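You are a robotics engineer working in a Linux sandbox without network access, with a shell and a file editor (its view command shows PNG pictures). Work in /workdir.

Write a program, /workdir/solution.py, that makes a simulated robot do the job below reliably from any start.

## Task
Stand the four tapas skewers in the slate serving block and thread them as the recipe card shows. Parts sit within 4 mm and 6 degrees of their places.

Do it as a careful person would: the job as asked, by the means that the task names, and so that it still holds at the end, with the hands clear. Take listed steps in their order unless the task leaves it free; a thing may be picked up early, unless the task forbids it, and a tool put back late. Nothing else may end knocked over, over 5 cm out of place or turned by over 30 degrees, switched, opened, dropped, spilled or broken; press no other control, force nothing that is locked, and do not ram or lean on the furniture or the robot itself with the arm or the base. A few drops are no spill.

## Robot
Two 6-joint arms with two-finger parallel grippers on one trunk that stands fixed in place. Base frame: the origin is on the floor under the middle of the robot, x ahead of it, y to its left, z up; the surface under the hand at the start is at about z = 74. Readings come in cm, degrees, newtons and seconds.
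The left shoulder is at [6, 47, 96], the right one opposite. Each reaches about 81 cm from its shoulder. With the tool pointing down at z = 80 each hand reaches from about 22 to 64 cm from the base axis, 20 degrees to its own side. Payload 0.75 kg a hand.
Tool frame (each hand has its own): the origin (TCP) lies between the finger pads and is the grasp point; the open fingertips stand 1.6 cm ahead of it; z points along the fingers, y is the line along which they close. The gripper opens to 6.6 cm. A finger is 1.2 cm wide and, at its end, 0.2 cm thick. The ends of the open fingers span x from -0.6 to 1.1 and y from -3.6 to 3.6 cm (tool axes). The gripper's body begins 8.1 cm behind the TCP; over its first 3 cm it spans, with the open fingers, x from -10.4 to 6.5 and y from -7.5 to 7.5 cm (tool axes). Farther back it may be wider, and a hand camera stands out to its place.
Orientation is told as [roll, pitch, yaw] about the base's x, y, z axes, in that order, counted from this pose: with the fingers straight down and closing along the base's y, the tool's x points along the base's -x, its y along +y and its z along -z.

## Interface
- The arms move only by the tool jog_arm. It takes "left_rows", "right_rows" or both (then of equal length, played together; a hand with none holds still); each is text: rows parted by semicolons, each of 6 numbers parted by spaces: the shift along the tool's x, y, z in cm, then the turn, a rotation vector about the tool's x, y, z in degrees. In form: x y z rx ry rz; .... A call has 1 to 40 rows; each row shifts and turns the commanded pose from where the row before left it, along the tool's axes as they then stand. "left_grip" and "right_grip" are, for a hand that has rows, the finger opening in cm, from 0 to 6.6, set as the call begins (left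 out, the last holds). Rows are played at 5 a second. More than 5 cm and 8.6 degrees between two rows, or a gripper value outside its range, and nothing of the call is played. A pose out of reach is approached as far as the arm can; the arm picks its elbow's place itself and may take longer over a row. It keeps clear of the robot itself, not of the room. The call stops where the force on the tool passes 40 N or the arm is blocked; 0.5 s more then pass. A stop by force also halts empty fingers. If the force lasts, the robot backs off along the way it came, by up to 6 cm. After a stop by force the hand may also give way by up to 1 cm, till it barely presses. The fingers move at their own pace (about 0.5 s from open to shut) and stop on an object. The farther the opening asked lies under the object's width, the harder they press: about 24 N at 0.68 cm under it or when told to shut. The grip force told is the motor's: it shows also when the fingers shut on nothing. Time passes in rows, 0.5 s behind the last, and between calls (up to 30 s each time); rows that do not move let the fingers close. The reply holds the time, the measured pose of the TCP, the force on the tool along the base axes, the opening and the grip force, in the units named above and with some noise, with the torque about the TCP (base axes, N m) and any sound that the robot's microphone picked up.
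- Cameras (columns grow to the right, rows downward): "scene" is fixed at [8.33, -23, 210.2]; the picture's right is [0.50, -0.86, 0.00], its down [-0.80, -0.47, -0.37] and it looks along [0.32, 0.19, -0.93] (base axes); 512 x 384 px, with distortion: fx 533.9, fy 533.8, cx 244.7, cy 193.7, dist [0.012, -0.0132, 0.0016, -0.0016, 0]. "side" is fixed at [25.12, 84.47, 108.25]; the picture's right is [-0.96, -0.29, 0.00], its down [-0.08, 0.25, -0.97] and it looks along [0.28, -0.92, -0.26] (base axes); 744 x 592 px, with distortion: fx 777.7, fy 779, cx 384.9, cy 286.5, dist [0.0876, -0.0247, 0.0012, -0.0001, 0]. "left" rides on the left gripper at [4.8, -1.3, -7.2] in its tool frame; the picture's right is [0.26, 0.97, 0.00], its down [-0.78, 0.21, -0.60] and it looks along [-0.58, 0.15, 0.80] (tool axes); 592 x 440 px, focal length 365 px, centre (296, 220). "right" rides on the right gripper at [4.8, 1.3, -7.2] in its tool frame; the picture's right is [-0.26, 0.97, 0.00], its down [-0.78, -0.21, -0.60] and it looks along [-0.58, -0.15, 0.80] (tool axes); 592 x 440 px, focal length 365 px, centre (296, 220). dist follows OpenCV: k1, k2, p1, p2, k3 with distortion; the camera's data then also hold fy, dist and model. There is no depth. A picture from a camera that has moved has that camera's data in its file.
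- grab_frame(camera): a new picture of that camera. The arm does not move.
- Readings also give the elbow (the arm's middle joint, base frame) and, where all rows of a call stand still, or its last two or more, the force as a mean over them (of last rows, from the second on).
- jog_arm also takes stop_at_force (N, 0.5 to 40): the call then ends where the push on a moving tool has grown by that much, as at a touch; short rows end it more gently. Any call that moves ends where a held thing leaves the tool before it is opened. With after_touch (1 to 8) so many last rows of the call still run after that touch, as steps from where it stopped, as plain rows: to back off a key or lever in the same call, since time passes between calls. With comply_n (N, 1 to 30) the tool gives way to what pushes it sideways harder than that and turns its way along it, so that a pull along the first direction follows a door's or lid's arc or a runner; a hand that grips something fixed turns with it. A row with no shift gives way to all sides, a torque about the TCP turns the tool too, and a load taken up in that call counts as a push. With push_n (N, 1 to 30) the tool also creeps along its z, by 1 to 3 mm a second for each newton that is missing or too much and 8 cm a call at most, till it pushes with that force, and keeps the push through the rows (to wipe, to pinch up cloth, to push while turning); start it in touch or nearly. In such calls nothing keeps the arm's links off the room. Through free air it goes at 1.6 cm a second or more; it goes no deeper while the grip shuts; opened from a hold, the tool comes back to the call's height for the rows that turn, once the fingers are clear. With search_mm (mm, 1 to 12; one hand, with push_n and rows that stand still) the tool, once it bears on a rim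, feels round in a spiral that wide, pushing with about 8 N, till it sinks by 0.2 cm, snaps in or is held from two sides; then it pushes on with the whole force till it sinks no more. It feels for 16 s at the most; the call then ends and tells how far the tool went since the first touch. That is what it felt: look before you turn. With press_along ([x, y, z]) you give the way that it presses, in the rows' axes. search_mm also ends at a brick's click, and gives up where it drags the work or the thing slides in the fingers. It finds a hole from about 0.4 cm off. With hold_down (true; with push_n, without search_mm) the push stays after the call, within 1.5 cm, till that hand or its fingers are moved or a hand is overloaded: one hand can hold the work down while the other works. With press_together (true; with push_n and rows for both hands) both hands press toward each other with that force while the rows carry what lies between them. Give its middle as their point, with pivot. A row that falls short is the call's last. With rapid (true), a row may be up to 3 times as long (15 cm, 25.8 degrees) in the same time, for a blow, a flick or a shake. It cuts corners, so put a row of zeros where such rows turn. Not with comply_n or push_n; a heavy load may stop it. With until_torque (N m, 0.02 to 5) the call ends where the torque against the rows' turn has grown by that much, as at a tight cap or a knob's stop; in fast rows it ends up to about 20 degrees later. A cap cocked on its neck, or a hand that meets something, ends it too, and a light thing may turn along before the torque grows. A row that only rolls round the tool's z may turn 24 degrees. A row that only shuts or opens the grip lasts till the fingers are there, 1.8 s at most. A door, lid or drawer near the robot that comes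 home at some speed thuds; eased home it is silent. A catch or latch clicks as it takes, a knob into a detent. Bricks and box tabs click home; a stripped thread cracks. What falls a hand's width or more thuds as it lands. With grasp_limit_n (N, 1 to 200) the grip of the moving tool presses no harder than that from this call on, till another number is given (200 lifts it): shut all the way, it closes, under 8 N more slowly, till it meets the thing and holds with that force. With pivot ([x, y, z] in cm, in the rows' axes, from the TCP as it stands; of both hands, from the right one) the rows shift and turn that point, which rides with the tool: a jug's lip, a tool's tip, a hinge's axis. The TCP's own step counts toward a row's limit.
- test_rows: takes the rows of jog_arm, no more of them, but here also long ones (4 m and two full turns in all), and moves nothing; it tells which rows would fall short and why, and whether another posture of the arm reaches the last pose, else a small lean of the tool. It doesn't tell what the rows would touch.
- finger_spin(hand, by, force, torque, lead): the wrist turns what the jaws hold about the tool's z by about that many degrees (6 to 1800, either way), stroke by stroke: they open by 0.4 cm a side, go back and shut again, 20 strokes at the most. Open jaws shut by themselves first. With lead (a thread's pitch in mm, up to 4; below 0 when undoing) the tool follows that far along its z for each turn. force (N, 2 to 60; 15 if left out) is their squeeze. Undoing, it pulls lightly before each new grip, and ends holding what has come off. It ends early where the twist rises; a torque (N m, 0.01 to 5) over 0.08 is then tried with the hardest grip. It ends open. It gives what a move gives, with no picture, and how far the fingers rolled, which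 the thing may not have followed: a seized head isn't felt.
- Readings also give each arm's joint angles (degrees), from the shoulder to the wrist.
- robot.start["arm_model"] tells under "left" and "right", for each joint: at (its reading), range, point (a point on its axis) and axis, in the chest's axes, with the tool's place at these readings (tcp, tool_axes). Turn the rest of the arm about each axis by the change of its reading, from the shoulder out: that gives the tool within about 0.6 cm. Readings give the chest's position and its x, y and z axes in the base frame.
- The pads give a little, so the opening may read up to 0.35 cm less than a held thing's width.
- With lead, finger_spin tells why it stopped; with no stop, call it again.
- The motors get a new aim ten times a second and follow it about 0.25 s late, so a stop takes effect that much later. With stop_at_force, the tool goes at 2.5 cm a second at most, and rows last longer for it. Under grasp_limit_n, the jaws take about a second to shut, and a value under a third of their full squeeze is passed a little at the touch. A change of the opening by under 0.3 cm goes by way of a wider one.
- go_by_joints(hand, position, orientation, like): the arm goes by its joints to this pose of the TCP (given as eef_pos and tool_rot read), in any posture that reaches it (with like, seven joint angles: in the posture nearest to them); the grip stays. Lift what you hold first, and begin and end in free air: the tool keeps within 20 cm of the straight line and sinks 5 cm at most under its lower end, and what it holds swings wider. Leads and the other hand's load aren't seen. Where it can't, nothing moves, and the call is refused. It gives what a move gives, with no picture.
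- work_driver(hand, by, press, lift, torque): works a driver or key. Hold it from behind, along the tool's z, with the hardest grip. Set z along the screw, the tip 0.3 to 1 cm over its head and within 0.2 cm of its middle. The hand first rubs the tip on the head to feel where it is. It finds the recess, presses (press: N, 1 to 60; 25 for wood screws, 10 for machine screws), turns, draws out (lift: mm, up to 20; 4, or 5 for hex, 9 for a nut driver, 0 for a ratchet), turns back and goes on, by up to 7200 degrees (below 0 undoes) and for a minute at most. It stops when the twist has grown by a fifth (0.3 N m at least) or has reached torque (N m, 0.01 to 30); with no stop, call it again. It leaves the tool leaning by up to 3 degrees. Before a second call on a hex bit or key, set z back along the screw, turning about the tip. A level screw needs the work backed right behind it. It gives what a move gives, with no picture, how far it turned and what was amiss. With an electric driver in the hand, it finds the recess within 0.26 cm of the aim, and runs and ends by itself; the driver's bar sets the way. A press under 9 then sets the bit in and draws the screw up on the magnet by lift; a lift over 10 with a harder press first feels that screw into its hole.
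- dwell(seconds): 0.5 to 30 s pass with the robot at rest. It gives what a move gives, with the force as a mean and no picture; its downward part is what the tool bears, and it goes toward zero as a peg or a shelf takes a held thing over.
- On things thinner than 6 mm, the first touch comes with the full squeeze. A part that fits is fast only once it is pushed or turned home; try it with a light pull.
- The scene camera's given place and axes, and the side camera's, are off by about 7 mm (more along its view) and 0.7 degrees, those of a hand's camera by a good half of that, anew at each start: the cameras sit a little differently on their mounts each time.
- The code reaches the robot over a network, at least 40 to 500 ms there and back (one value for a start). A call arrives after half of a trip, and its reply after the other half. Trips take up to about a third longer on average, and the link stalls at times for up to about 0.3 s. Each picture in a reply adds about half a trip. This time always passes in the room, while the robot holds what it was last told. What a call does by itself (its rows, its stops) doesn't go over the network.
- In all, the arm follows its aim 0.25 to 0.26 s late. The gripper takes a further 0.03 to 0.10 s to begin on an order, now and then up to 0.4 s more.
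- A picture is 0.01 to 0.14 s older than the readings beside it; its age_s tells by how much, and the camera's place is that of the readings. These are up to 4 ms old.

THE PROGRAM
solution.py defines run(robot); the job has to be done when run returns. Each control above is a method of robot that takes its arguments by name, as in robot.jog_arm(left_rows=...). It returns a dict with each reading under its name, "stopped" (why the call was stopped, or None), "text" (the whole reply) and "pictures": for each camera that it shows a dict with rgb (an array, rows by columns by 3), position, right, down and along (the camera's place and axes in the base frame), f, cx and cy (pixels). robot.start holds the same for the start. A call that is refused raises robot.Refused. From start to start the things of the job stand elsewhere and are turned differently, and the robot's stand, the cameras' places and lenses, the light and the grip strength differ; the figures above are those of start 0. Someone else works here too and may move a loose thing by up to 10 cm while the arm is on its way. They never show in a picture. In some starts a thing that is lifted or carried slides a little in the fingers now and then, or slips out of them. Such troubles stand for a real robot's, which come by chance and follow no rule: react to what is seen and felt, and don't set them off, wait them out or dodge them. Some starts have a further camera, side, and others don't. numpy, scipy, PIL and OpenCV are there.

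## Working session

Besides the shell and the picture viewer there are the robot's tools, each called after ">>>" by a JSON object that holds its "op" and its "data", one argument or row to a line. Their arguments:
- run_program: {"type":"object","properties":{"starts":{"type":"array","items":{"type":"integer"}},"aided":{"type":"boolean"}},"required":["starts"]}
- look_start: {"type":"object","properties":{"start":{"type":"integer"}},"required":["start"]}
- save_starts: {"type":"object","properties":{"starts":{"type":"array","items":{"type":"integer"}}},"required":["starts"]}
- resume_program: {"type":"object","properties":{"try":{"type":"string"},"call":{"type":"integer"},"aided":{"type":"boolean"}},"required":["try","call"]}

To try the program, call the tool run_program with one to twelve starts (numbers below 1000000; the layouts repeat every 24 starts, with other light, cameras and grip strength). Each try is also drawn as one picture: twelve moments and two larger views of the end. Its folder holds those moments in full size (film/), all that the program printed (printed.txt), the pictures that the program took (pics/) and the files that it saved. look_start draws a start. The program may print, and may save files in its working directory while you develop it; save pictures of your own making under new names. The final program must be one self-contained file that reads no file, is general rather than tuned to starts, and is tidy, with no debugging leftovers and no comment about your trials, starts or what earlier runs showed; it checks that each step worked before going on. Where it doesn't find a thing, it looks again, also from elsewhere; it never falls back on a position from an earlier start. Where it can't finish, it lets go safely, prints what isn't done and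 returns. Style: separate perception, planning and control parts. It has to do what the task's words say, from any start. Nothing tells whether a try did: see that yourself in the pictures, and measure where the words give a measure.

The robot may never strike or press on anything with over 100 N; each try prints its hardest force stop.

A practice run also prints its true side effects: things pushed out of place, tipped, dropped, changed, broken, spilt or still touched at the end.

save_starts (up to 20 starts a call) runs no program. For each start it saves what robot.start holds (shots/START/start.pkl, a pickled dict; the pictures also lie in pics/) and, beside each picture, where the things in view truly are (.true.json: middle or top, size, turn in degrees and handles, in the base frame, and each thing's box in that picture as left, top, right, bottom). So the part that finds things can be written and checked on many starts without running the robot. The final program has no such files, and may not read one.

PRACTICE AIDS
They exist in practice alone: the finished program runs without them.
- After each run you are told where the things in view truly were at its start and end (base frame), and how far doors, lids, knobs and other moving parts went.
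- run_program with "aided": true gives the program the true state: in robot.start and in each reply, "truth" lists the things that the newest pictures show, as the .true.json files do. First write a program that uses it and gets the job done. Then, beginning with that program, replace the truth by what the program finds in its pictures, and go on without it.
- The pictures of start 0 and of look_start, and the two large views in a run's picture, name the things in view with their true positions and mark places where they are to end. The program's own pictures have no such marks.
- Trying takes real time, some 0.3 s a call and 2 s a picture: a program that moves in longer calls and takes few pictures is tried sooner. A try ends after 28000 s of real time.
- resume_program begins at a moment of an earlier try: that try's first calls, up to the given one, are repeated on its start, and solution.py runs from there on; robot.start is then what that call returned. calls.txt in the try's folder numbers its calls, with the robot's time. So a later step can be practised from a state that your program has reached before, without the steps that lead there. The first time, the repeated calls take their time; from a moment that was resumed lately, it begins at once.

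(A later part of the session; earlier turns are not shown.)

```bash
cd /workdir; cat src/47_plan.py src/50_arm.py
```

```text
# =============================================================================
# Planning: which move comes next
# =============================================================================

DETOUR, HOPELESS = 6.0, 80.0
# How far above a hole or a skewer's tip the last, careful part of the way begins.
ENTRY = 1.5
CROOKED = {"skewer": np.radians(2.2), "manchego": np.radians(3.5)}


def hole_berth(table, hole, but=None):
    """The berth for what belongs in a hole next."""
    stack, wanted = table.stacks[hole], table.next_on(hole)
    room = Room(table.things(but=[but] + stack[1:]))
    if not stack:
        return Berth(wanted.pose, ANY_TURN, ENTRY - PEG_END - COLLAR_TOP, 0.0, room, hole)
    to_tip = TABLE + COLLAR_IN_BLOCK + SKEWER_TIP - place(wanted.pose)[2]
    return Berth(wanted.pose, QUARTER_TURNS if wanted.name == "manchego" else ANY_TURN,
                 to_tip + wanted.shape.half[2] + ENTRY, to_tip - 0.8, room, hole)


def free_spots(table, thing):
    """Spots on the table or on a board that have room around them, and how much."""
    spots = GRID[::4, ::4].reshape(-1, 3)
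    spots = spots[(spots[:, 0] > 25.0) & (spots[:, 0] < 62.0) & (np.abs(spots[:, 1]) < 46.0)]
    spots = spots + np.multiply.outer(support(spots, table.slabs), UP)
    others = table.things(but=[thing])
    spots = spots[~covered(spots, others, ("block", "rack", "card"), 4.0)
                  & (covered(spots, others, ("board",), 2.5) == covered(spots, others, ("board",), -2.0))]
    skin = np.concatenate([carry(other.pose, other.shape.skin) for other in others if other.name != "board"])
    space = KDTree(skin[:, :2]).query(spots[:, :2])[0]
    return spots[space > 3.5], space[space > 3.5]


def resting_berths(table, thing, spot):
    """Berths at a spot: upright if the thing can stand, and lying in various directions if it cannot or lies."""
    room, half = Room(table.things(but=[thing])), thing.shape.parts[0].corners.max(0)
    berths = [] if thing.name == "skewer" else [Berth(frame(spot + half[2] * UP), ANY_TURN, 3.0, 0.0, room, None)]
    if thing.name == "skewer" or tilt_of(thing.pose) > np.radians(65):
        for heading in np.radians(np.arange(0.0, 360.0, 45.0)):
            pose = frame(spot + half[0] * UP, about(2, heading) @ about(1, np.pi / 2))
            beads = carry(pose, thing.shape.beads[:, :3])
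            if room.tree.query(beads)[0].min() > 2.5 and np.all(support(beads, table.slabs) == spot[2]):
                berths.append(Berth(pose, QUARTER_TURNS if thing.name == "manchego" else ANY_TURN, 3.0, 0.0, room, None))
    return berths


def laying_down(calibration, table, load, tool):
    """A tool pose near another that has a load just above a free spot, however it sits in the hand; or None."""
    spots, space = free_spots(table, load)
    spots = spots[np.argsort(np.linalg.norm(spots - place(tool), axis=1) - 3.0 * np.minimum(space, 9.0))[:60:4]]
    headings, leans = np.meshgrid(ANY_TURN[::2], np.radians(np.arange(-50.0, 51.0, 10.0)))
    tools = frame(rotation=leaning(headings.ravel(), leans.ravel(), 0.0))
    lowest = carry(tools, np.concatenate([carry(load.pose, load.shape.corners), FINGER]))[..., 2].min(1)
    heights = np.tile((tools @ load.pose)[:, 2, 3] - lowest, len(spots))
    tools = shifted(tools, spots[:, None] + np.multiply.outer(0.5 - lowest, UP)).reshape(-1, 4, 4)
    cost = heights + strain(calibration, tools) + strain(calibration, shifted(tools, 3.0 * UP))
    best = np.argsort(cost)[:min(300, np.isfinite(cost).sum())]
    if len(best):
        best = best[Room(table.things()).clearance(calibration.hand, tools[best], 4.0) > 1.0]
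    return tools[best[0]] if len(best) else None


def righting(part, block):
    """The motion that sets a skewer upright in its hole, or a cube square with the block."""
    if part.name == "skewer":
        pivot, rotation = along_axis(part, PEG_MIDDLE), turn_between(part.pose[:3, 2], UP)
    else:
        pivot, rotation = place(part.pose), about(2, off_square(heading_of(block.pose[:3, 0]) - own_heading(part)))
    return frame(pivot, rotation) @ frame(-pivot)


def is_crooked(part, block):
    return part.name in CROOKED and np.linalg.norm(turn_vector(axes(righting(part, block)))) > CROOKED[part.name]


def handle_of(part):
    """What to take hold of to set a part right: a skewer's bare point, or else the part itself."""
    return Thing("point", part.pose @ frame((SKEWER_TIP - POINT_LENGTH) * UP)) if part.name == "skewer" else copy.copy(part)


def layer_of(thing):
    return next(number for number, names in enumerate(RECIPE) if thing.name in names)


def onward_cost(calibrations, table, thing, pose, holes):
    """What it will cost to take a thing, put down so, to one of some holes when its turn has come."""
    later, staged = table.foreseen(layer_of(thing), but=thing), Thing(thing.name, pose)
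    options = pick_options(calibrations, later.things() + [staged], staged)
    moves = [direct_move(calibrations, staged, options, hole_berth(later, hole)) for hole in holes]
    return np.mean([move.cost if move else HOPELESS for move in moves]) if moves else 0.0


def holes_for(table, thing):
    layer = layer_of(thing)
    return [hole for hole, stack in enumerate(table.stacks) if len(stack) <= layer and RECIPE[layer][hole] == thing.name]


def staging_move(calibrations, table, thing, options, holes):
    """The best move of a thing to a free spot from which it gets to some holes; None if there is none."""
    spots, space = free_spots(table, thing)
    stretch = {hand: np.linalg.norm((spots - SHOULDER[hand])[:, :2], axis=1) for hand in HANDS}
    pairs = itertools.product([hand for hand in options if options[hand]], HANDS) if len(spots) else ()
    awkward = {(giver, taker): sum(excess(np.abs(stretch[hand] - 45.0) - 7.0, 7.0) for hand in {giver, taker})
               + excess(9.0 - space, 3.0) + 2.0 * covered(spots, table.slabs, ("block",), 12.0) for giver, taker in pairs}
    best = None
    for _ in range(5):
        for (giver, _), drawback in awkward.items():
            spot = spots[drawback.argmin()]
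            drawback[np.linalg.norm(spots - spot, axis=1) < 7.0] += 100.0
            for berth in resting_berths(table, thing, spot):
                move = direct_move(calibrations, thing, {giver: options[giver]}, berth)
                if move and (best is None or move.cost + DETOUR < best.cost):
                    onward = onward_cost(calibrations, table, thing, move.way.pose, holes)
                    best = cheapest([best, move._replace(cost=move.cost + DETOUR + onward)])
        if best and best.cost < HOPELESS / 3:
            break
    return best


def rescuing_move(calibrations, table):
    """A move that puts aside a piece which the skewers would fence in."""
    for piece in table.loose:
        if piece.name in PIECES and near(piece, place(table.block.pose), 30.0):
            fenced = table.foreseen(layer_of(piece) + 1, but=piece).things() + [piece]
            later = cheapest(sum(pick_options(calibrations, fenced, piece).values(), []))
            if later is None or later.cost > 8.0:
                options = pick_options(calibrations, table.things(), piece)
                now = cheapest(sum(options.values(), []))
                if now and (later is None or now.cost < later.cost - 4.0):
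                    return staging_move(calibrations, table, piece, options, holes_for(table, piece))
    return None


def clearing_move(calibrations, table, thing):
    """A move that puts aside a piece which lies in the way of a thing."""
    for other in table.loose:
        if other.name in PIECES and other is not thing and near(other, place(thing.pose), 6.0):
            if any(pick_options(calibrations, table.things(but=[other]), thing).values()):
                return staging_move(calibrations, table, other, pick_options(calibrations, table.things(), other),
                                    holes_for(table, other))
    return None


def shared_cost(moves, things, holes):
    """The least that it costs to share out things among holes."""
    return min(sum(min(moves[pair].cost, 20.0) if moves.get(pair) else 20.0 for pair in zip(order, holes))
               for order in itertools.permutations(things + [None] * (len(holes) - len(things)), len(holes)))


def next_move(calibrations, table, holding=None):
    """The move to make next, or None; holding gives the pick that a hand has already made, by hand.

    The hole that is farthest from the hand that serves it comes first, since full holes bar the way.
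    """
    wanted = {hole: table.next_on(hole).name for hole in table.open_holes()}
    rescue = rescuing_move(calibrations, table) if "skewer" in wanted.values() and not holding else None
    if rescue:
        return rescue
    options = {table.held: holding} if holding else {thing: pick_options(calibrations, table.things(), thing)
                                                     for thing in table.loose if thing.name in wanted.values()}
    moves = {(thing, hole): direct_move(calibrations, thing, options[thing], hole_berth(table, hole, thing))
             for thing in options for hole in wanted if wanted[hole] == thing.name}
    direct = {hole: min((move for (_, to), move in moves.items() if move and to == hole), default=None,
                        key=lambda move: move.cost + shared_cost(moves, [other for other in options if other is not move.thing],
                                                                 [other for other in wanted if other != hole]))
              for hole in wanted}

    def remoteness(hole):
        hands = [direct[hole].hand] if direct[hole] else HANDS
        return min(np.linalg.norm(place(table.next_on(hole).pose) - SHOULDER[hand]) for hand in hands)

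    holes = sorted(wanted, key=remoteness, reverse=True)
    for hole in holes:
        move = cheapest(moves.get((thing, hole)) for thing in options if thing.put_aside)
        if move and move.cost < 3 * DETOUR:
            return move
    for hole in holes:
        move = direct[hole]
        if move is None or move.cost > 2 * DETOUR:
            move = cheapest([move] + [staging_move(calibrations, table, thing, options[thing], [hole])
                                      for thing in options if thing.name == wanted[hole]])
        if move and move.cost < HOPELESS:
            return move
    if holding:
        return staging_move(calibrations, table, table.held, holding, holes_for(table, table.held))
    return cheapest(clearing_move(calibrations, table, thing) for thing in options)


# =============================================================================
# Control: one arm
# =============================================================================

GRIP_FORCE = 20.0


class Setback(Exception):
    """A step did not go as planned; the things have to be looked at again."""


class Rethink(Exception):
    """A thing lies or sits otherwise than a move was planned for; the move has to be planned anew."""


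class Arm:
    """Moves an arm to true tool poses, leading each joint by what it sags and what its friction holds back."""

    SAG = np.radians([0.0, 1.5, 0.75, 0.0, 0.1, 0.0])
    FRICTION = np.radians([0.2, 0.2, 0.5, 0.15, 0.3, 0.22])
    LOADED_FRICTION = np.radians([0.0, 0.85, 0.05, 0.0, 0.0, 0.0])
    SLACK, CREEPING_SLACK = np.radians(0.04), np.radians([0.03, 0.2, 0.08, 0.08, 0.08, 0.08])

    def __init__(self, robot, hand):
        self.robot, self.hand = robot, hand
        self.read(robot.start)
        mount = inverse(forward(hand, self.joints)) @ camera_pose(robot.start["pictures"][hand])
        self.calibration = Calibration(hand, mount, View(robot.start["pictures"][hand]))
        self.load, self.way_out, self.parked = None, None, False
        self.sense = np.zeros(6)
        self.surplus = np.zeros((2, 6))
        self.command = self.joints - self.lag(self.joints, self.sense)

    def read(self, reply):
        self.joints = backward(self.hand, pose_from_reading(reply[self.hand + "_eef_pos"], reply[self.hand + "_tool_rot"]))
        self.opening = min(reply[self.hand + "_grip_width"], WIDEST)

    def call(self, control, **arguments):
        try:
            reply = control(**arguments)
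        except self.robot.Refused as refusal:
            raise Setback(f"the {self.hand} arm refused a move: {refusal}") from refusal
        self.read(reply)
        self.parked = False
        if reply["stopped"]:
            self.command = self.joints - self.lag(self.joints, self.sense)
            raise Setback(f"the {self.hand} arm was stopped: {reply['stopped']}")

    @property
    def tool(self):
        return self.calibration.tool(self.joints)

    def lag(self, joints, sense):
        """By how much joints rest beyond their commands, after moving in a sense from -1 to 1."""
        load = gravity_load(self.hand, joints)
        learnt = 0.5 * ((1 - sense) * self.surplus[0] + (1 + sense) * self.surplus[1])
        return self.SAG * load - (self.FRICTION + self.LOADED_FRICTION * np.abs(load)) * sense + learnt

    def jump(self, tool):
        """Goes to a pose in free air by the robot's own way, which also ties the command to a known pose."""
        joints = self.calibration.joints_for(tool)
        asked = forward(self.hand, joints)
        self.sense = np.sign(joints - self.joints)
        self.call(self.robot.go_by_joints, hand=self.hand, position=place(asked).tolist(),
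                  orientation=reading_angles(asked).tolist())
        self.command = joints

    def rows_to(self, commands):
        """The rows of jog_arm that lead through joint commands, none of them too long."""
        rows = []
        for command in commands:
            distance, angle = gap(forward(self.hand, self.command), forward(self.hand, command))
            count = int(max(distance / 4.6, angle / np.radians(7.8))) + 1
            poses = forward(self.hand, np.linspace(self.command, command, count + 1))
            steps = twist_of(inverse(poses[:-1]) @ poses[1:])
            rows += [[*step[3:], *np.degrees(step[:3])] for step in steps]
            self.command = command
        return rows

    def play(self, rows, **options):
        for first in range(0, len(rows), 40):
            text = "; ".join(" ".join(f"{value:.5f}" for value in row) for row in rows[first:first + 40])
            self.call(self.robot.jog_arm, **{self.hand + "_rows": text}, **options)

    def follow(self, path, rest=2, free=True, slack=SLACK, **options):
        """Passes through joint readings, one a row. In free air, what is left over at the end is learnt."""
        commands, before = [], self.joints
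        for joints in path:
            self.sense = np.clip(self.sense + (joints - before) / slack, -1.0, 1.0)
            commands.append(joints - self.lag(joints, self.sense))
            before = joints
        self.play(self.rows_to(commands) + [[0.0] * 6] * rest, **options)
        left_over = self.joints - path[-1]
        if np.abs(left_over).max() > np.radians(5.0):
            self.command = self.joints - self.lag(self.joints, self.sense)
            raise Setback(f"the {self.hand} arm fell short of its way")
        if free:
            share = np.array([1 - self.sense, 1 + self.sense]) / (1 + self.sense**2)
            self.surplus = np.clip(self.surplus + share * left_over, -0.015, 0.015)

    def travel(self, path, **options):
        """Follows a finely spaced route at travelling speed, starting and ending gently."""
        count = len(path)
        rows = int(count / 3.0) + 3
        progress = np.cumsum(np.minimum(np.minimum(np.arange(1, rows + 1), np.arange(rows, 0, -1)), 3.0))
        self.follow(path[np.maximum(np.round(progress / progress[-1] * count).astype(int) - 1, 0)], **options)

    def glide(self, tool, step=1.0, **options):
        self.follow(straight(self.calibration, self.tool, tool, step), **options)

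    def creep(self, point, target, free=True):
        """Takes a point of the tool a short way, as exactly as can be. Returns how far from its target it stops."""
        joints = creeping(self.calibration, self.joints, point, target)
        rows = 1 + int(np.linalg.norm(carry(self.tool, point[None])[0] - target) / 0.7)
        self.sense = np.zeros(6)
        self.follow(np.linspace(self.joints, joints, rows + 1)[1:], free=free, slack=self.CREEPING_SLACK)
        return carry(self.tool, point[None])[0] - target

    def align(self, point, target, tries=4):
        """Creeps on until a point of the tool is right above or below a target."""
        for _ in range(tries):
            if np.linalg.norm(self.creep(point, target)[:2]) < 0.08:
                break

    def fingers_at(self, opening):
        return {self.hand + "_grip": float(np.clip(opening, 0.0, WIDEST))}

    def wait(self, rows, **options):
        self.play([[0.0] * 6] * rows, **options)

    def grip(self, opening=0.0):
        self.wait(7, grasp_limit_n=GRIP_FORCE, **self.fingers_at(opening))

    def release(self, width):
        self.load = None
        self.wait(4, **self.fingers_at(width + RELEASE + 0.1))

    def holds_load(self):
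        return self.load is not None and abs(self.opening - pressed_width(self.load)) < 0.5

    def carrying(self, pose, height=0.0):
        """The tool pose that has the load at a height above a pose."""
        return shifted(pose @ inverse(self.load.pose), height * UP)

    def look(self):
        picture = self.robot.grab_frame(camera=self.hand)["pictures"][self.hand]
        return self.calibration.view(picture, self.joints, self.opening)
```

```bash
cd /workdir; sed -n 1,270p src/60_job.py
```

```text
# =============================================================================
# Control: moving about and looking
# =============================================================================

PARKED = {"left": frame((25.0, 42.0, 104.0), TOOL_DOWN), "right": frame((25.0, -42.0, 104.0), TOOL_DOWN)}
OVER_ALL, ABOVE_SKEWERS = 95.0, 87.5


class Workplace:
    """The two arms and the table, with the means to get about and to keep the table's state known."""

    def __init__(self, robot):
        self.robot, self.table = robot, None
        self.arms = {hand: Arm(robot, hand) for hand in HANDS}
        self.calibrations = {hand: arm.calibration for hand, arm in self.arms.items()}
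        self.random = np.random.default_rng(0)

    def other(self, arm):
        return next(other for other in self.arms.values() if other is not arm)

    def travel(self, arm, tool, room, opening=None):
        options = {} if opening is None else arm.fingers_at(opening)
        path = route(arm.calibration, room, arm.tool, tool, max(arm.opening, opening or 0.0), arm.load)
        if path is None:
            raise Setback(f"the {arm.hand} arm found no free way")
        arm.way_out = None
        arm.travel(path, **options)
        if arm.load and not arm.holds_load():
            raise Setback(f"the {arm.load.name} slipped out")

    def park(self, arm):
        if not arm.parked:
            self.travel(arm, PARKED[arm.hand], Room(self.table.things()))
            arm.parked = True

    def go(self, arm, tool, room, opening=None):
        self.park(self.other(arm))
        self.travel(arm, tool, room, opening)

    def look(self, arm):
        view, other = arm.look(), self.other(arm)
        view.screens += arm_bodies(other.hand, other.joints, other.opening)
        return view

    def look_past_load(self, arm):
        view = self.look(arm)
        if arm.load:
            view.screens += Thing(arm.load.name, view.tool @ arm.load.pose).bodies()
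        return view

    def look_from_near(self, arm, tool, points, room, apart_from=(), opening=None):
        """A view of some points from a vantage near a tool pose, as a list that is empty if there is none."""
        there = vantage(arm.calibration, room, tool, points, opening or arm.opening, arm.load, apart_from, self.random)
        if there is None:
            return []
        self.go(arm, there, room, opening)
        return [self.look_past_load(arm)]

    def come_looking(self, arm, tool, points, room, count, opening=None):
        """Goes to a tool pose by way of some vantages. Returns their views of some points."""
        views = []
        for _ in range(count):
            eyes = [place(view.pose) for view in views] + [place(tool @ arm.calibration.mount())]
            views += self.look_from_near(arm, tool, points, room, eyes, opening)
        self.go(arm, tool, room, opening)
        return views

    def tour(self, tools):
        """Views from tool poses high over the table, given by hand."""
        room, views = Room(self.table.things(), ABOVE_SKEWERS), {hand: [] for hand in HANDS}
        for arm in sorted(self.arms.values(), key=lambda arm: arm.parked):
            for tool in in_order(arm.calibration, tools[arm.hand], arm.joints):
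                if place(arm.tool)[2] < OVER_ALL - 3.0:
                    self.go(arm, raised(arm.hand, arm.tool, OVER_ALL), Room(self.table.things()))
                if route(arm.calibration, room, arm.tool, tool, WIDEST, arm.load) is not None:
                    self.go(arm, tool, room, None if arm.load else WIDEST)
                    views[arm.hand].append(self.look_past_load(arm))
        return views

    def survey(self, points, views=()):
        """Looks at some points from several sides, beyond what some views show, and updates the table."""
        points = points[~covered(points, self.table.slabs, ("card",), 0.0)]
        wanted = np.full(len(points), 2.5)
        for hand, view in views:
            wanted = np.maximum(wanted - worth(self.calibrations[hand], view.tool[None], points)[0], 0.0)
        room = Room(self.table.things(), ABOVE_SKEWERS)
        more = self.tour(covering_poses(self.calibrations, room, points, wanted, self.random))
        self.table.update([view for _, view in views] + more["left"] + more["right"])

    def survey_all(self, views=()):
        self.survey(spots_around(np.array([45.0, -5.0, TABLE]), 62.0), views)

    def overview(self):
        """The fixed camera's view, with the arms out of the way."""
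        for arm in self.arms.values():
            if not arm.parked:
                arm.jump(raised(arm.hand, arm.tool, 104.0))
                arm.jump(PARKED[arm.hand])
                arm.parked = True
        view = View(self.robot.grab_frame(camera="scene")["pictures"]["scene"])
        view.screens = [body for arm in self.arms.values() for body in arm_bodies(arm.hand, arm.joints, WIDEST)]
        view.wood = table_tone([view])
        return view

    def set_up(self):
        """Finds the block, calibrates both arms on it and finds everything else."""
        for attempt in range(5):
            scene = [self.overview()]
            block = Thing("block", slab_guesses(scene, "block", 3)[attempt // 2])
            self.table = Table([block] + [Thing(name, pose) for name, count in (("card", 1), ("rack", 1), ("board", 2))
                                          for pose in slab_guesses(scene, name, count)])
            room = Room(self.table.things(), ABOVE_SKEWERS)
            views = self.tour({hand: calibration_poses(self.calibrations[hand], room, block, self.random) for hand in HANDS})
            if min(calibrate(self.calibrations, block, views).values()) > 0.7:
                break
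        else:
            raise Setback("the serving block was not found")
        if block.pose[1, 0] > 0.0:
            block.pose = block.pose @ frame(rotation=about(2, np.pi))
        self.survey_all([(hand, view) for hand in HANDS for view in views[hand]])

    def withdraw(self, arm):
        """Takes a hand out of whatever it was doing, and notes if it has lost its load."""
        if arm.parked and not arm.load:
            return
        arm.wait(3)
        if not arm.holds_load():
            width = pressed_width(arm.load) if arm.load else arm.opening
            self.table.held = None if arm.load else self.table.held
            arm.release(max(width, arm.opening))
        if arm.way_out is not None:
            way_out, arm.way_out = arm.way_out, None
            arm.glide(way_out, 0.7, free=False)
        arm.glide(raised(arm.hand, arm.tool, OVER_ALL), 2.0, free=False)
        arm.jump(arm.tool)

    def take_stock(self, spots):
        """Looks round some spots, and all over the table if something is missing then."""
        for arm in self.arms.values():
            self.withdraw(arm)
        self.survey(np.concatenate([spots_around(spot, 10.0) for spot in spots]))
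        for _ in range(2):
            if self.table.missing():
                self.survey_all()


# =============================================================================
# Control: picking things up and putting them in place
# =============================================================================

# Where to aim, try after try, along and across the camera's line of sight, in steps that suit a peg or a bore.
AIMS = np.array([(0.0, 0.0), (0.0, 0.0), (1.0, 0.0), (-1.0, 0.0), (0.0, 1.0), (0.0, -1.0)])
PEG_AIM, BORE_AIM = 0.17, 0.28
CROSSING = 0.85


def skin_points(thing):
    return carry(thing.pose, thing.shape.parts[0].corners[::5])


def shaft_points(skewer):
    return carry(skewer.pose, np.outer([4.0, 6.0, 8.0, SKEWER_TIP], UP))


class Handling:
    """One move of one thing by one arm."""

    def __init__(self, workplace, move):
        self.workplace, self.table, self.arm = workplace, workplace.table, workplace.arms[move.hand]
        self.thing, self.pick, self.berth, self.way = move.thing, move.pick, move.berth, move.way

    def fetch(self):
        """Goes to the thing, closes in on it by sight, grips it and lifts it."""
        workplace, arm, thing, pick = self.workplace, self.arm, self.thing, self.pick
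        hover, planned = backed(pick.tool, BACK_OFF), copy.copy(thing)
        views = workplace.come_looking(arm, hover, skin_points(thing), Room(self.table.things()), 1, pick.opening)
        views.append(workplace.look(arm))
        self.recognise(views, planned)
        arm.way_out = hover
        for distance in (3.0, 0.3):
            arm.glide(backed(following(pick.tool, planned, thing), distance), 0.8, free=distance > 1.0)
            views.append(workplace.look(arm))
            self.track(views)
        arm.glide(following(pick.tool, planned, thing), 0.3, free=False)
        arm.grip()
        arm.load = Thing(thing.name, inverse(arm.tool) @ thing.pose)
        self.table.take(thing)
        if not arm.holds_load():
            raise Setback(f"the fingers did not get hold of the {thing.name}")
        arm.way_out = shifted(arm.tool, 3.5 * UP)
        arm.glide(arm.way_out, 0.7)
        self.check_grip()

    def recognise(self, views, planned):
        """Makes sure that the thing is there, and lies as the pick was planned for."""
        thing = self.thing
        found = self.table.follow(thing, views, self.table.around(thing))
        if found.merit < LIKELY:
            raise Setback(f"the {thing.name} is not where it was")
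        thing.pose = found.thing.pose
        if (gap(thing.pose, planned.pose)[0] > 1.0 or abs(tilt_of(thing.pose) - tilt_of(planned.pose)) > np.radians(14)
                or is_lying(thing) != is_lying(planned)
                or is_lying(thing) and abs(thing.pose[:3, 2] @ planned.pose[:3, 2]) < np.cos(np.radians(20))):
            raise Rethink

    def track(self, views):
        """Refines the thing's pose, having made sure that the newest view still shows it there."""
        thing, bodies = self.thing, self.table.around(self.thing)
        turns = (3.0, 3.0) if is_lying(thing) else (1.0, 3.0 * (thing.name == "manchego"))
        if fit(thing, views[-1:], leeway(*turns, 0.2, 0.1), 0.3, bodies).edges < LIKELY:
            raise Setback(f"the {thing.name} has moved")
        thing.pose = fit(thing, views, leeway(*turns, 0.3, 0.2), 0.3, bodies).pose

    def check_grip(self):
        """Looks how the load sits in the fingers. Returns the view, and whether the load has slid."""
        arm = self.arm
        if not arm.holds_load():
            raise Setback(f"the {self.thing.name} slipped out")
        view = self.workplace.look(arm)
        found = fit_held(arm.load, view)
        if found.merit < LIKELY:
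            raise Setback(f"the {self.thing.name} cannot be made out between the fingers")
        distance, angle = gap(arm.load.pose, found.thing.pose)
        arm.load = found.thing
        view.screens += Thing(arm.load.name, view.tool @ arm.load.pose).bodies()
        return view, distance > 0.35 or angle > np.radians(6.0)

    def deliver(self):
        """Takes the load into its berth, lets go and checks that it sits there."""
        arm = self.arm
        if self.berth.hole is None:
            self.set_down()
        else:
            self.mate()
        self.table.put(self.way.pose, self.berth.hole)
        arm.release(arm.opening)
        arm.glide(arm.way_out, 0.8)
        self.check_seated()

    def bring_over(self, points, count):
        """Carries the load to where its way into the berth begins. Returns views of some points there."""
        arm, berth = self.arm, self.berth
        for _ in range(3):
            self.way = placings(arm.calibration, self.thing.name, [arm.load.pose], berth)[0]
            if self.way is None:
                raise Rethink
            views = self.workplace.come_looking(arm, arm.carrying(self.way.pose, berth.entry), points, berth.room, count)
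            view, slid = self.check_grip()
            if not slid:
                return views + [view]
        raise Setback(f"the {self.thing.name} keeps sliding in the fingers")

    def set_down(self):
        arm = self.arm
        self.bring_over(None, 0)
        arm.way_out = arm.tool
        arm.glide(arm.carrying(self.way.pose, 1.0), 0.6)
        arm.glide(arm.carrying(self.way.pose, 0.1), 0.3, free=False)

    def mate(self):
        """Sets a skewer's peg into its hole, or threads a piece on its skewer; after a miss it aims anew."""
        arm, stack = self.arm, self.table.stacks[self.berth.hole]
        for aim in AIMS:
            if stack:
                mouth, middle = self.find_tip(stack[0], self.bring_over(shaft_points(stack[0]), 2))
            else:
                rim = ring(0.8, -COLLAR_TOP, 6) + place(self.berth.pose)
                mouth = middle = self.find_hole(self.bring_over(rim, 2))
```

```bash
cd /workdir; sed -n 270,520p src/60_job.py; cat dev/trace.py dev/record.py
```

```text
                mouth = middle = self.find_hole(self.bring_over(rim, 2))
            sight = heading_of(mouth - place(arm.tool @ arm.calibration.mount()))
            offset = about(2, sight)[:, :2] @ aim * (BORE_AIM if stack else PEG_AIM)
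            if self.enter(mouth + offset) and not self.check_grip()[1]:
                return self.slide_home(mouth + offset, middle + offset)
            print(f"The {self.thing.name} did not go straight into place; trying again.")
            arm.glide(arm.way_out, 0.6, free=False)
        raise Setback(f"the {self.thing.name} does not go into its place")

    def find_hole(self, views):
        """The middle of the hole's mouth, as the newest views show it."""
        block = self.table.block
        found = fit(block, views, leeway(0.3, 0.5, 0.3, 0.2), 0.5, self.table.around(block), trusting_last(views))
        hole = np.array([[BLOCK_HOLES[self.berth.hole], 0.0, block.shape.half[2]]])
        if found.edges < SLAB_EDGES or np.linalg.norm(carry(found.pose, hole) - carry(block.pose, hole)) > 0.9:
            raise Setback("the block is not where it was")
        return carry(found.pose, hole)[0]

    def find_tip(self, skewer, views):
        """Where a skewer's tip is, as the newest views show it, and where it would be with the skewer upright."""
        found = fit_standing(skewer, views, self.table.around(skewer), trusting_last(views))
        if found.edges < LIKELY:
            raise Setback("a skewer is not where it was")
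        skewer.pose = found.pose
        tip = along_axis(skewer, SKEWER_TIP)
        leans = is_crooked(skewer, self.table.block)
        return tip, carry(righting(skewer, self.table.block), tip[None])[0] if leans else tip

    def pointing(self, spot):
        """The tool pose that has the load turned as in its berth, with its lower end at a spot."""
        return self.arm.carrying(frame(spot - self.thing.shape.corners[:, 2].min() * UP, axes(self.way.pose)))

    def enter(self, mouth):
        """Takes the load's lower end a little way past a mouth or a tip. Returns whether nothing held it up."""
        arm, level = self.arm, self.pointing(mouth)
        end, arm.way_out = carry(inverse(level), mouth[None])[0], shifted(level, ENTRY * UP)
        start = creeping(arm.calibration, arm.calibration.joints_for(level), end, mouth + ENTRY * UP)
        arm.glide(arm.calibration.tool(start), 0.5)
        arm.creep(end, mouth + 1.0 * UP)
        arm.align(end, mouth + 0.5 * UP)
        return arm.creep(end, mouth - CROSSING * UP, free=False)[2] < 0.5

    def slide_home(self, mouth, middle):
        """Takes the load down as far as the hand can follow it, drawing a leaning skewer upright on the way."""
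        arm, depth = self.arm, self.berth.entry - ENTRY - self.way.drop - 0.25
        depths = np.linspace(CROSSING, depth, int((depth - CROSSING) / 2.0) + 2)[1:]
        beyond = 0.25 * unit((middle - mouth) * [1.0, 1.0, 0.0])
        arm.way_out = self.pointing(middle + ENTRY * UP)
        for number, down in enumerate(depths):
            tool = self.pointing(middle + beyond * (number == 0) - down * UP)
            arm.glide(tool, 0.4, free=down < depths[-1])
            if place(arm.tool)[2] - place(tool)[2] > 0.8:
                raise Setback(f"the {self.thing.name} stuck on its way down")

    def check_seated(self):
        """Makes sure, from a second side if need be, that the thing is where it was put."""
        thing, views = self.thing, []
        check = self.table.follow if self.berth.hole is None else fit_seated
        for least in (SURE, LIKELY):
            views += self.workplace.look_from_near(self.arm, self.arm.tool, skin_points(thing), Room(self.table.things()),
                                                   [place(view.pose) for view in views])
            found = check(thing, views, self.table.around(thing)) if views else Find(0.0, thing)
            if found.merit > least:
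                thing.pose = found.thing.pose
                return
        raise Setback(f"the {thing.name} is not seen in its place")


def trusting_last(views):
    """Slack for the cameras of some views, where it is the last one that the hand will move on from."""
    return np.append(np.full(len(views) - 1, 0.05), 0.0)


def set_right(workplace, part):
    """Looks closely at a skewer or a cube in the block and sets it right if it is crooked. Returns whether it was."""
    table, planned = workplace.table, handle_of(part)
    options = pick_options(workplace.calibrations, table.things(), planned)
    hand, pick = min(((hand, pick) for hand in options for pick in options[hand]), key=lambda option: option[1].cost,
                     default=(None, None))
    if pick is None:
        return False
    arm, hover = workplace.arms[hand], backed(pick.tool, BACK_OFF)
    points = shaft_points(part) if part.name == "skewer" else skin_points(part)
    views = workplace.come_looking(arm, hover, points, Room(table.things()), 2, pick.opening) + [workplace.look(arm)]
    found = fit_seated(part, views, table.around(part))
    if found.merit < LIKELY:
        raise Setback(f"a {part.name} in the block cannot be made out")
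    part.pose = found.thing.pose
    if not is_crooked(part, table.block):
        return False
    handle, motion = handle_of(part), righting(part, table.block)
    tool, arm.way_out = following(pick.tool, planned, handle), hover
    for distance, step in ((2.5, 0.8), (1.0, 0.5), (0.0, 0.3)):
        arm.glide(backed(tool, distance), step, free=distance > 0.0)
    held = place(inverse(arm.tool) @ handle.pose) * [1.0, 0.0, 1.0]
    arm.grip(0.1)
    if part.name == "skewer":
        arm.align(held, place(motion @ handle.pose), tries=3)
    else:
        arm.glide(motion @ arm.tool, 0.5, free=False)
    part.pose = motion @ part.pose
    arm.release(arm.opening + 0.6)
    arm.glide(backed(arm.tool, BACK_OFF), 0.7)
    return True


def lay_down(workplace, arm):
    """Lets go of a load just above a free spot, however it sits in the hand. Returns that spot."""
    table = workplace.table
    tool = laying_down(arm.calibration, table, arm.load, arm.tool)
    if tool is None:
        raise Setback(f"there is no place to put the {arm.load.name} down")
    workplace.go(arm, shifted(tool, 3.0 * UP), Room(table.things()))
    arm.way_out = arm.tool
    arm.glide(tool, 0.5, free=False)
    table.held = None
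    arm.release(arm.opening)
    arm.glide(arm.way_out, 0.8)
    return place(tool)


# =============================================================================
# The job
# =============================================================================

class Job:
    """Makes move after move, and looks at things again after each setback, until the block is seen complete."""

    def __init__(self, workplace):
        self.workplace, self.table = workplace, workplace.table
        self.doubts, self.upright = [], []
        self.idle_rounds = self.troubles_in_hand = 0
        self.rightings = Counter()

    def work(self):
        setbacks = 0
        for _ in range(120):
            try:
                if self.doubts:
                    self.workplace.take_stock(self.doubts)
                self.doubts = []
                if not self.step():
                    return
                self.doubts = []
            except Rethink:
                self.doubts = []
            except Setback as setback:
                print(f"Setback: {setback}.")
                self.doubts = self.doubts or [place(self.table.block.pose)]
                self.troubles_in_hand += self.table.held is not None
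                setbacks += 1
                if setbacks > 20:
                    return

    def step(self):
        """Does what needs doing next. Returns whether there may be more to do."""
        table = self.table
        if not table.held:
            self.troubles_in_hand = 0
            for stack in table.stacks:
                if len(stack) > 1 and is_crooked(stack[-1], table.block) and self.set_right(stack[-1]):
                    self.workplace.take_stock(self.doubts)
                    return True
        return self.advance() if table.open_holes() else not self.finish()

    def set_right(self, part):
        """Has a part set right unless that was tried often enough. Returns whether the part was moved."""
        self.rightings[part] += 1
        self.doubts = [place(part.pose)]
        return self.rightings[part] <= 4 and set_right(self.workplace, part)

    def advance(self):
        """Makes the next move, or looks all over the table if there is none. Returns whether to go on."""
        workplace, table = self.workplace, self.table
        holder = next((arm for arm in workplace.arms.values() if arm.load), None)
        holding = holder and {holder.hand: [Pick(0.0, holder.tool, holder.load.pose, holder.opening)]}
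        move = next_move(workplace.calibrations, table, holding) if self.troubles_in_hand < 2 else None
        if move is None and holder:
            workplace.take_stock([lay_down(workplace, holder)])
        elif move is None:
            self.idle_rounds += 1
            if self.idle_rounds > 3:
                return False
            workplace.survey_all()
        else:
            self.make(move)
        return True

    def make(self, move):
        handling = Handling(self.workplace, move)
        try:
            if not self.table.held:
                self.doubts = [place(move.thing.pose)]
                handling.fetch()
            self.doubts = [place(move.berth.pose)]
            self.upright = []
            handling.deliver()
        except Setback:
            move.thing.failed_picks.append(move.pick.tool)
            raise

    def finish(self):
        """Looks the block over and straightens what is crooked. Returns whether all was in order."""
        table = self.table
        self.workplace.take_stock([along_axis(stack[0], 4.0) for stack in table.stacks])
        if table.open_holes():
            return False
        moved = False
        for stack in table.stacks:
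            if stack[0] not in self.upright:
                if self.set_right(stack[0]):
                    moved = True
                else:
                    self.upright.append(stack[0])
        return not moved and not any(self.set_right(part) for stack in table.stacks for part in stack[1:]
                                     if is_crooked(part, table.block))


def clear_away(workplace):
    """Puts down what a hand still holds and takes both hands out of the way."""
    for arm in workplace.arms.values():
        workplace.withdraw(arm)
        if arm.load:
            lay_down(workplace, arm)
    for arm in workplace.arms.values():
        workplace.park(arm)


def report(table):
    for hole in range(len(BLOCK_HOLES)):
        stack = table.stacks[hole] if table else []
        faults = ([f"it lacks the {layer[hole]}" for layer in RECIPE[len(stack):]]
                  + [f"the {part.name} is crooked" for part in stack if is_crooked(part, table.block)])
        print(f"Hole {hole + 1}: " + (f"NOT DONE, {', '.join(faults)}." if faults else "done."))


def run(robot):
    workplace = Workplace(robot)
    try:
        workplace.set_up()
        Job(workplace).work()
    except Setback as setback:
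        print(f"Giving up: {setback}.")
    try:
        if workplace.table:
            clear_away(workplace)
    except Setback as setback:
        print(f"The hands could not be cleared: {setback}.")
    report(workplace.table)


def _trace():
    g = globals(); R = []
    def note(*a): R[0].note(*a)
    def tru(name, at):
        c = [t for t in R[0].truth or [] if SHORT.get(t['name']) == name]
        if not c: return ''
        t = min(c, key=lambda t: np.linalg.norm(np.array(t['centre']) - at)); return 'TRUE %s y%.0f t%.0f' % (t['centre'], t['yaw'], t['tilt'])
    def wrap(owner, name, before=None, after=None):
        f = g[name] if owner is None else getattr(owner, name)
        def w(*a, **k):
            if before: before(*a, **k)
            r = f(*a, **k)
            if after: after(r, *a, **k)
            return r
        if owner is None: g[name] = w
        else: setattr(owner, name, w)
    def show(t): return '%s %s t%.0f h%.0f' % (t.name, place(t.pose), np.degrees(tilt_of(t.pose)), np.degrees(own_heading(t)))
    def state(W):
        n = len(R[0].calls) - 1
        pickle.dump(dict(errors={h: c.errors for h, c in W.calibrations.items()}, wood={h: c.wood for h, c in W.calibrations.items()},
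             slabs=[(t.name, t.pose) for t in W.table.slabs], loose=[(t.name, t.pose) for t in W.table.loose], stacks=[[(t.name, t.pose) for t in s] for s in W.table.stacks],
             loads={h: a.load and (a.load.name, a.load.pose) for h, a in W.arms.items()}), open('state_%04d.pkl' % n, 'wb'))
    WP = []
    wrap(Workplace, '__init__', after=lambda r, s, *a: WP.append(s))
    wrap(None, 'calibrate', after=lambda r, *a: note('calibrated', r))
    wrap(None, 'next_move', before=lambda *a: state(WP[0]), after=lambda m, *a: note('=== NONE' if m is None else '=== %s %s -> %s cost %.1f lean %.0f drop %.1f open %.1f' % (m.hand, show(m.thing), m.berth.hole if m.berth.hole is not None else place(m.berth.pose), m.cost, np.degrees(tilt_of(m.pick.tool)), m.way.drop, m.pick.opening)))
    wrap(Table, 'update', after=lambda r, s, v: note('update', len(v), 'views; missing', dict(s.missing()), 'stacks', [len(x) for x in s.stacks], 'blk', place(s.block.pose), [show(t) for t in s.loose if is_lying(t)]))
    wrap(Table, 'follow', after=lambda r, s, t, v, b: note(' follow %.2f' % r.merit, show(r.thing), 'd', place(r.thing.pose) - place(t.pose), len(v)))
    wrap(None, 'fit_seated', after=lambda r, t, v, b: note(' seated %.2f' % r.merit, t.name, place(r.thing.pose) - place(t.pose), 't%.1f' % np.degrees(tilt_of(r.thing.pose)), 'yaw %.1f' % np.degrees(off_square(own_heading(r.thing) - heading_of(WP[0].table.block.pose[:3, 0]))) if t.name == 'manchego' else '', len(v), tru(t.name, place(t.pose))))
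    wrap(Handling, 'track', after=lambda r, s, v: note(' track', show(s.thing)))
    wrap(None, 'fit_held', after=lambda r, l, v: note(' held %.2f' % r.merit, place(r.thing.pose), 'moved %.2f %.1f' % (gap(l.pose, r.thing.pose)[0], np.degrees(gap(l.pose, r.thing.pose)[1])), 'axis', r.thing.pose[:3, 2], 'w %.2f' % v.opening))
    wrap(Handling, 'find_hole', after=lambda r, s, v: note(' hole', r - place(s.berth.pose) + UP, len(v)))
    wrap(None, 'fit_standing', after=lambda r, t, v, *a: len(a) > 1 and note(' tip %.2f' % r.edges, along_axis(Thing('skewer', r.pose), SKEWER_TIP) - along_axis(t, SKEWER_TIP), 't%.1f' % np.degrees(tilt_of(r.pose)), len(v), tru('skewer', place(t.pose))))
    CR = []
    wrap(Arm, 'creep', after=lambda r, s, *a, **k: CR.append('%.2f/%.2f' % (np.linalg.norm(r[:2]), r[2])))
    wrap(Handling, 'enter', before=lambda *a: CR.clear(), after=lambda r, s, m: note(' enter', r, *CR, R[0].last.get(s.arm.hand + '_force')))
    wrap(Handling, 'slide_home', after=lambda r, s, m, mid: note(' home', place(s.arm.tool) - place(s.pointing(mid - (s.berth.entry - ENTRY - s.way.drop) * UP)), R[0].last.get(s.arm.hand + '_force')))
    wrap(None, 'set_right', before=lambda w, p: (CR.clear(), state(w), note('=== right', show(p))), after=lambda r, w, p: note(' righted', r, *CR))
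    wrap(None, 'lay_down', before=lambda w, a: note('=== lay down'))
    import os
    START = int(os.getcwd().split('start')[-1]) if 'start' in os.getcwd() else -1
    if 'hooks' in g: g['hooks'](START, wrap, note, WP)
    for E in (Setback, Rethink):
        def init(s, *a, E=E): Exception.__init__(s, *a); note('!!!', E.__name__, *a)
        E.__init__ = init
    inner = g['run']
    def run(robot):
        R.append(Recorder(robot))
        try: inner(R[0])
        except Exception:
            import traceback; note(traceback.format_exc()); print(traceback.format_exc()[-500:])
        R[0].save(); note('END cpu %.0f clock %.0f' % (time.process_time(), R[0].last.get('clock', 0)))
    g['run'] = run
_trace()


# ---- development only
import pickle, time
class Recorder:
    def __init__(s, robot):
        s.robot = robot; s.Refused = robot.Refused; s.start = robot.start; s.calls = []; s.notes = []; s.truth = robot.start.get('truth')
        s.calls.append(('start', {}, s.clean(robot.start)))
    def clean(s, r):
        d = {k: v for k, v in r.items() if k != 'pictures'}
        d['pictures'] = {c: {a: b for a, b in p.items() if a != 'rgb'} for c, p in r.get('pictures', {}).items()}
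        return d
    def __getattr__(s, name):
        def call(**kw):
            try: r = getattr(s.robot, name)(**kw)
            except s.Refused as e:
                s.calls.append((name, kw, str(e))); raise
            s.calls.append((name, kw, s.clean(r))); s.last = r
            if r.get('truth'): s.truth = r['truth']
            if len(s.calls) % 50 == 0: s.save()
            return r
        return call
    def note(s, *a):
        with open('notes.txt', 'a') as f: print(len(s.calls) - 1, *a, file=f)
    def save(s): pickle.dump(s.calls, open('calls.pkl', 'wb'))
np.set_printoptions(precision=2, suppress=True, linewidth=220)
SHORT={'slate serving block':'block','tapas skewer':'skewer','chorizo slice':'chorizo','manchego cube':'manchego','green olive':'olive','gherkin chunk':'gherkin','pearl onion':'onion','cherry tomato':'tomato'}
def truethings(T):
    out=[]
    for t in T:
        if t['name'] not in SHORT: continue
        n=SHORT[t['name']]; c=np.array(t['centre'],float)
        if n=='block': c[2]-=1.7
        if n=='skewer': c[2]-=3.1
        th=Thing(n,frame(c,about(2,np.radians(t['yaw'])))); th.tilt=t['tilt']; out.append(th)
    return out
```

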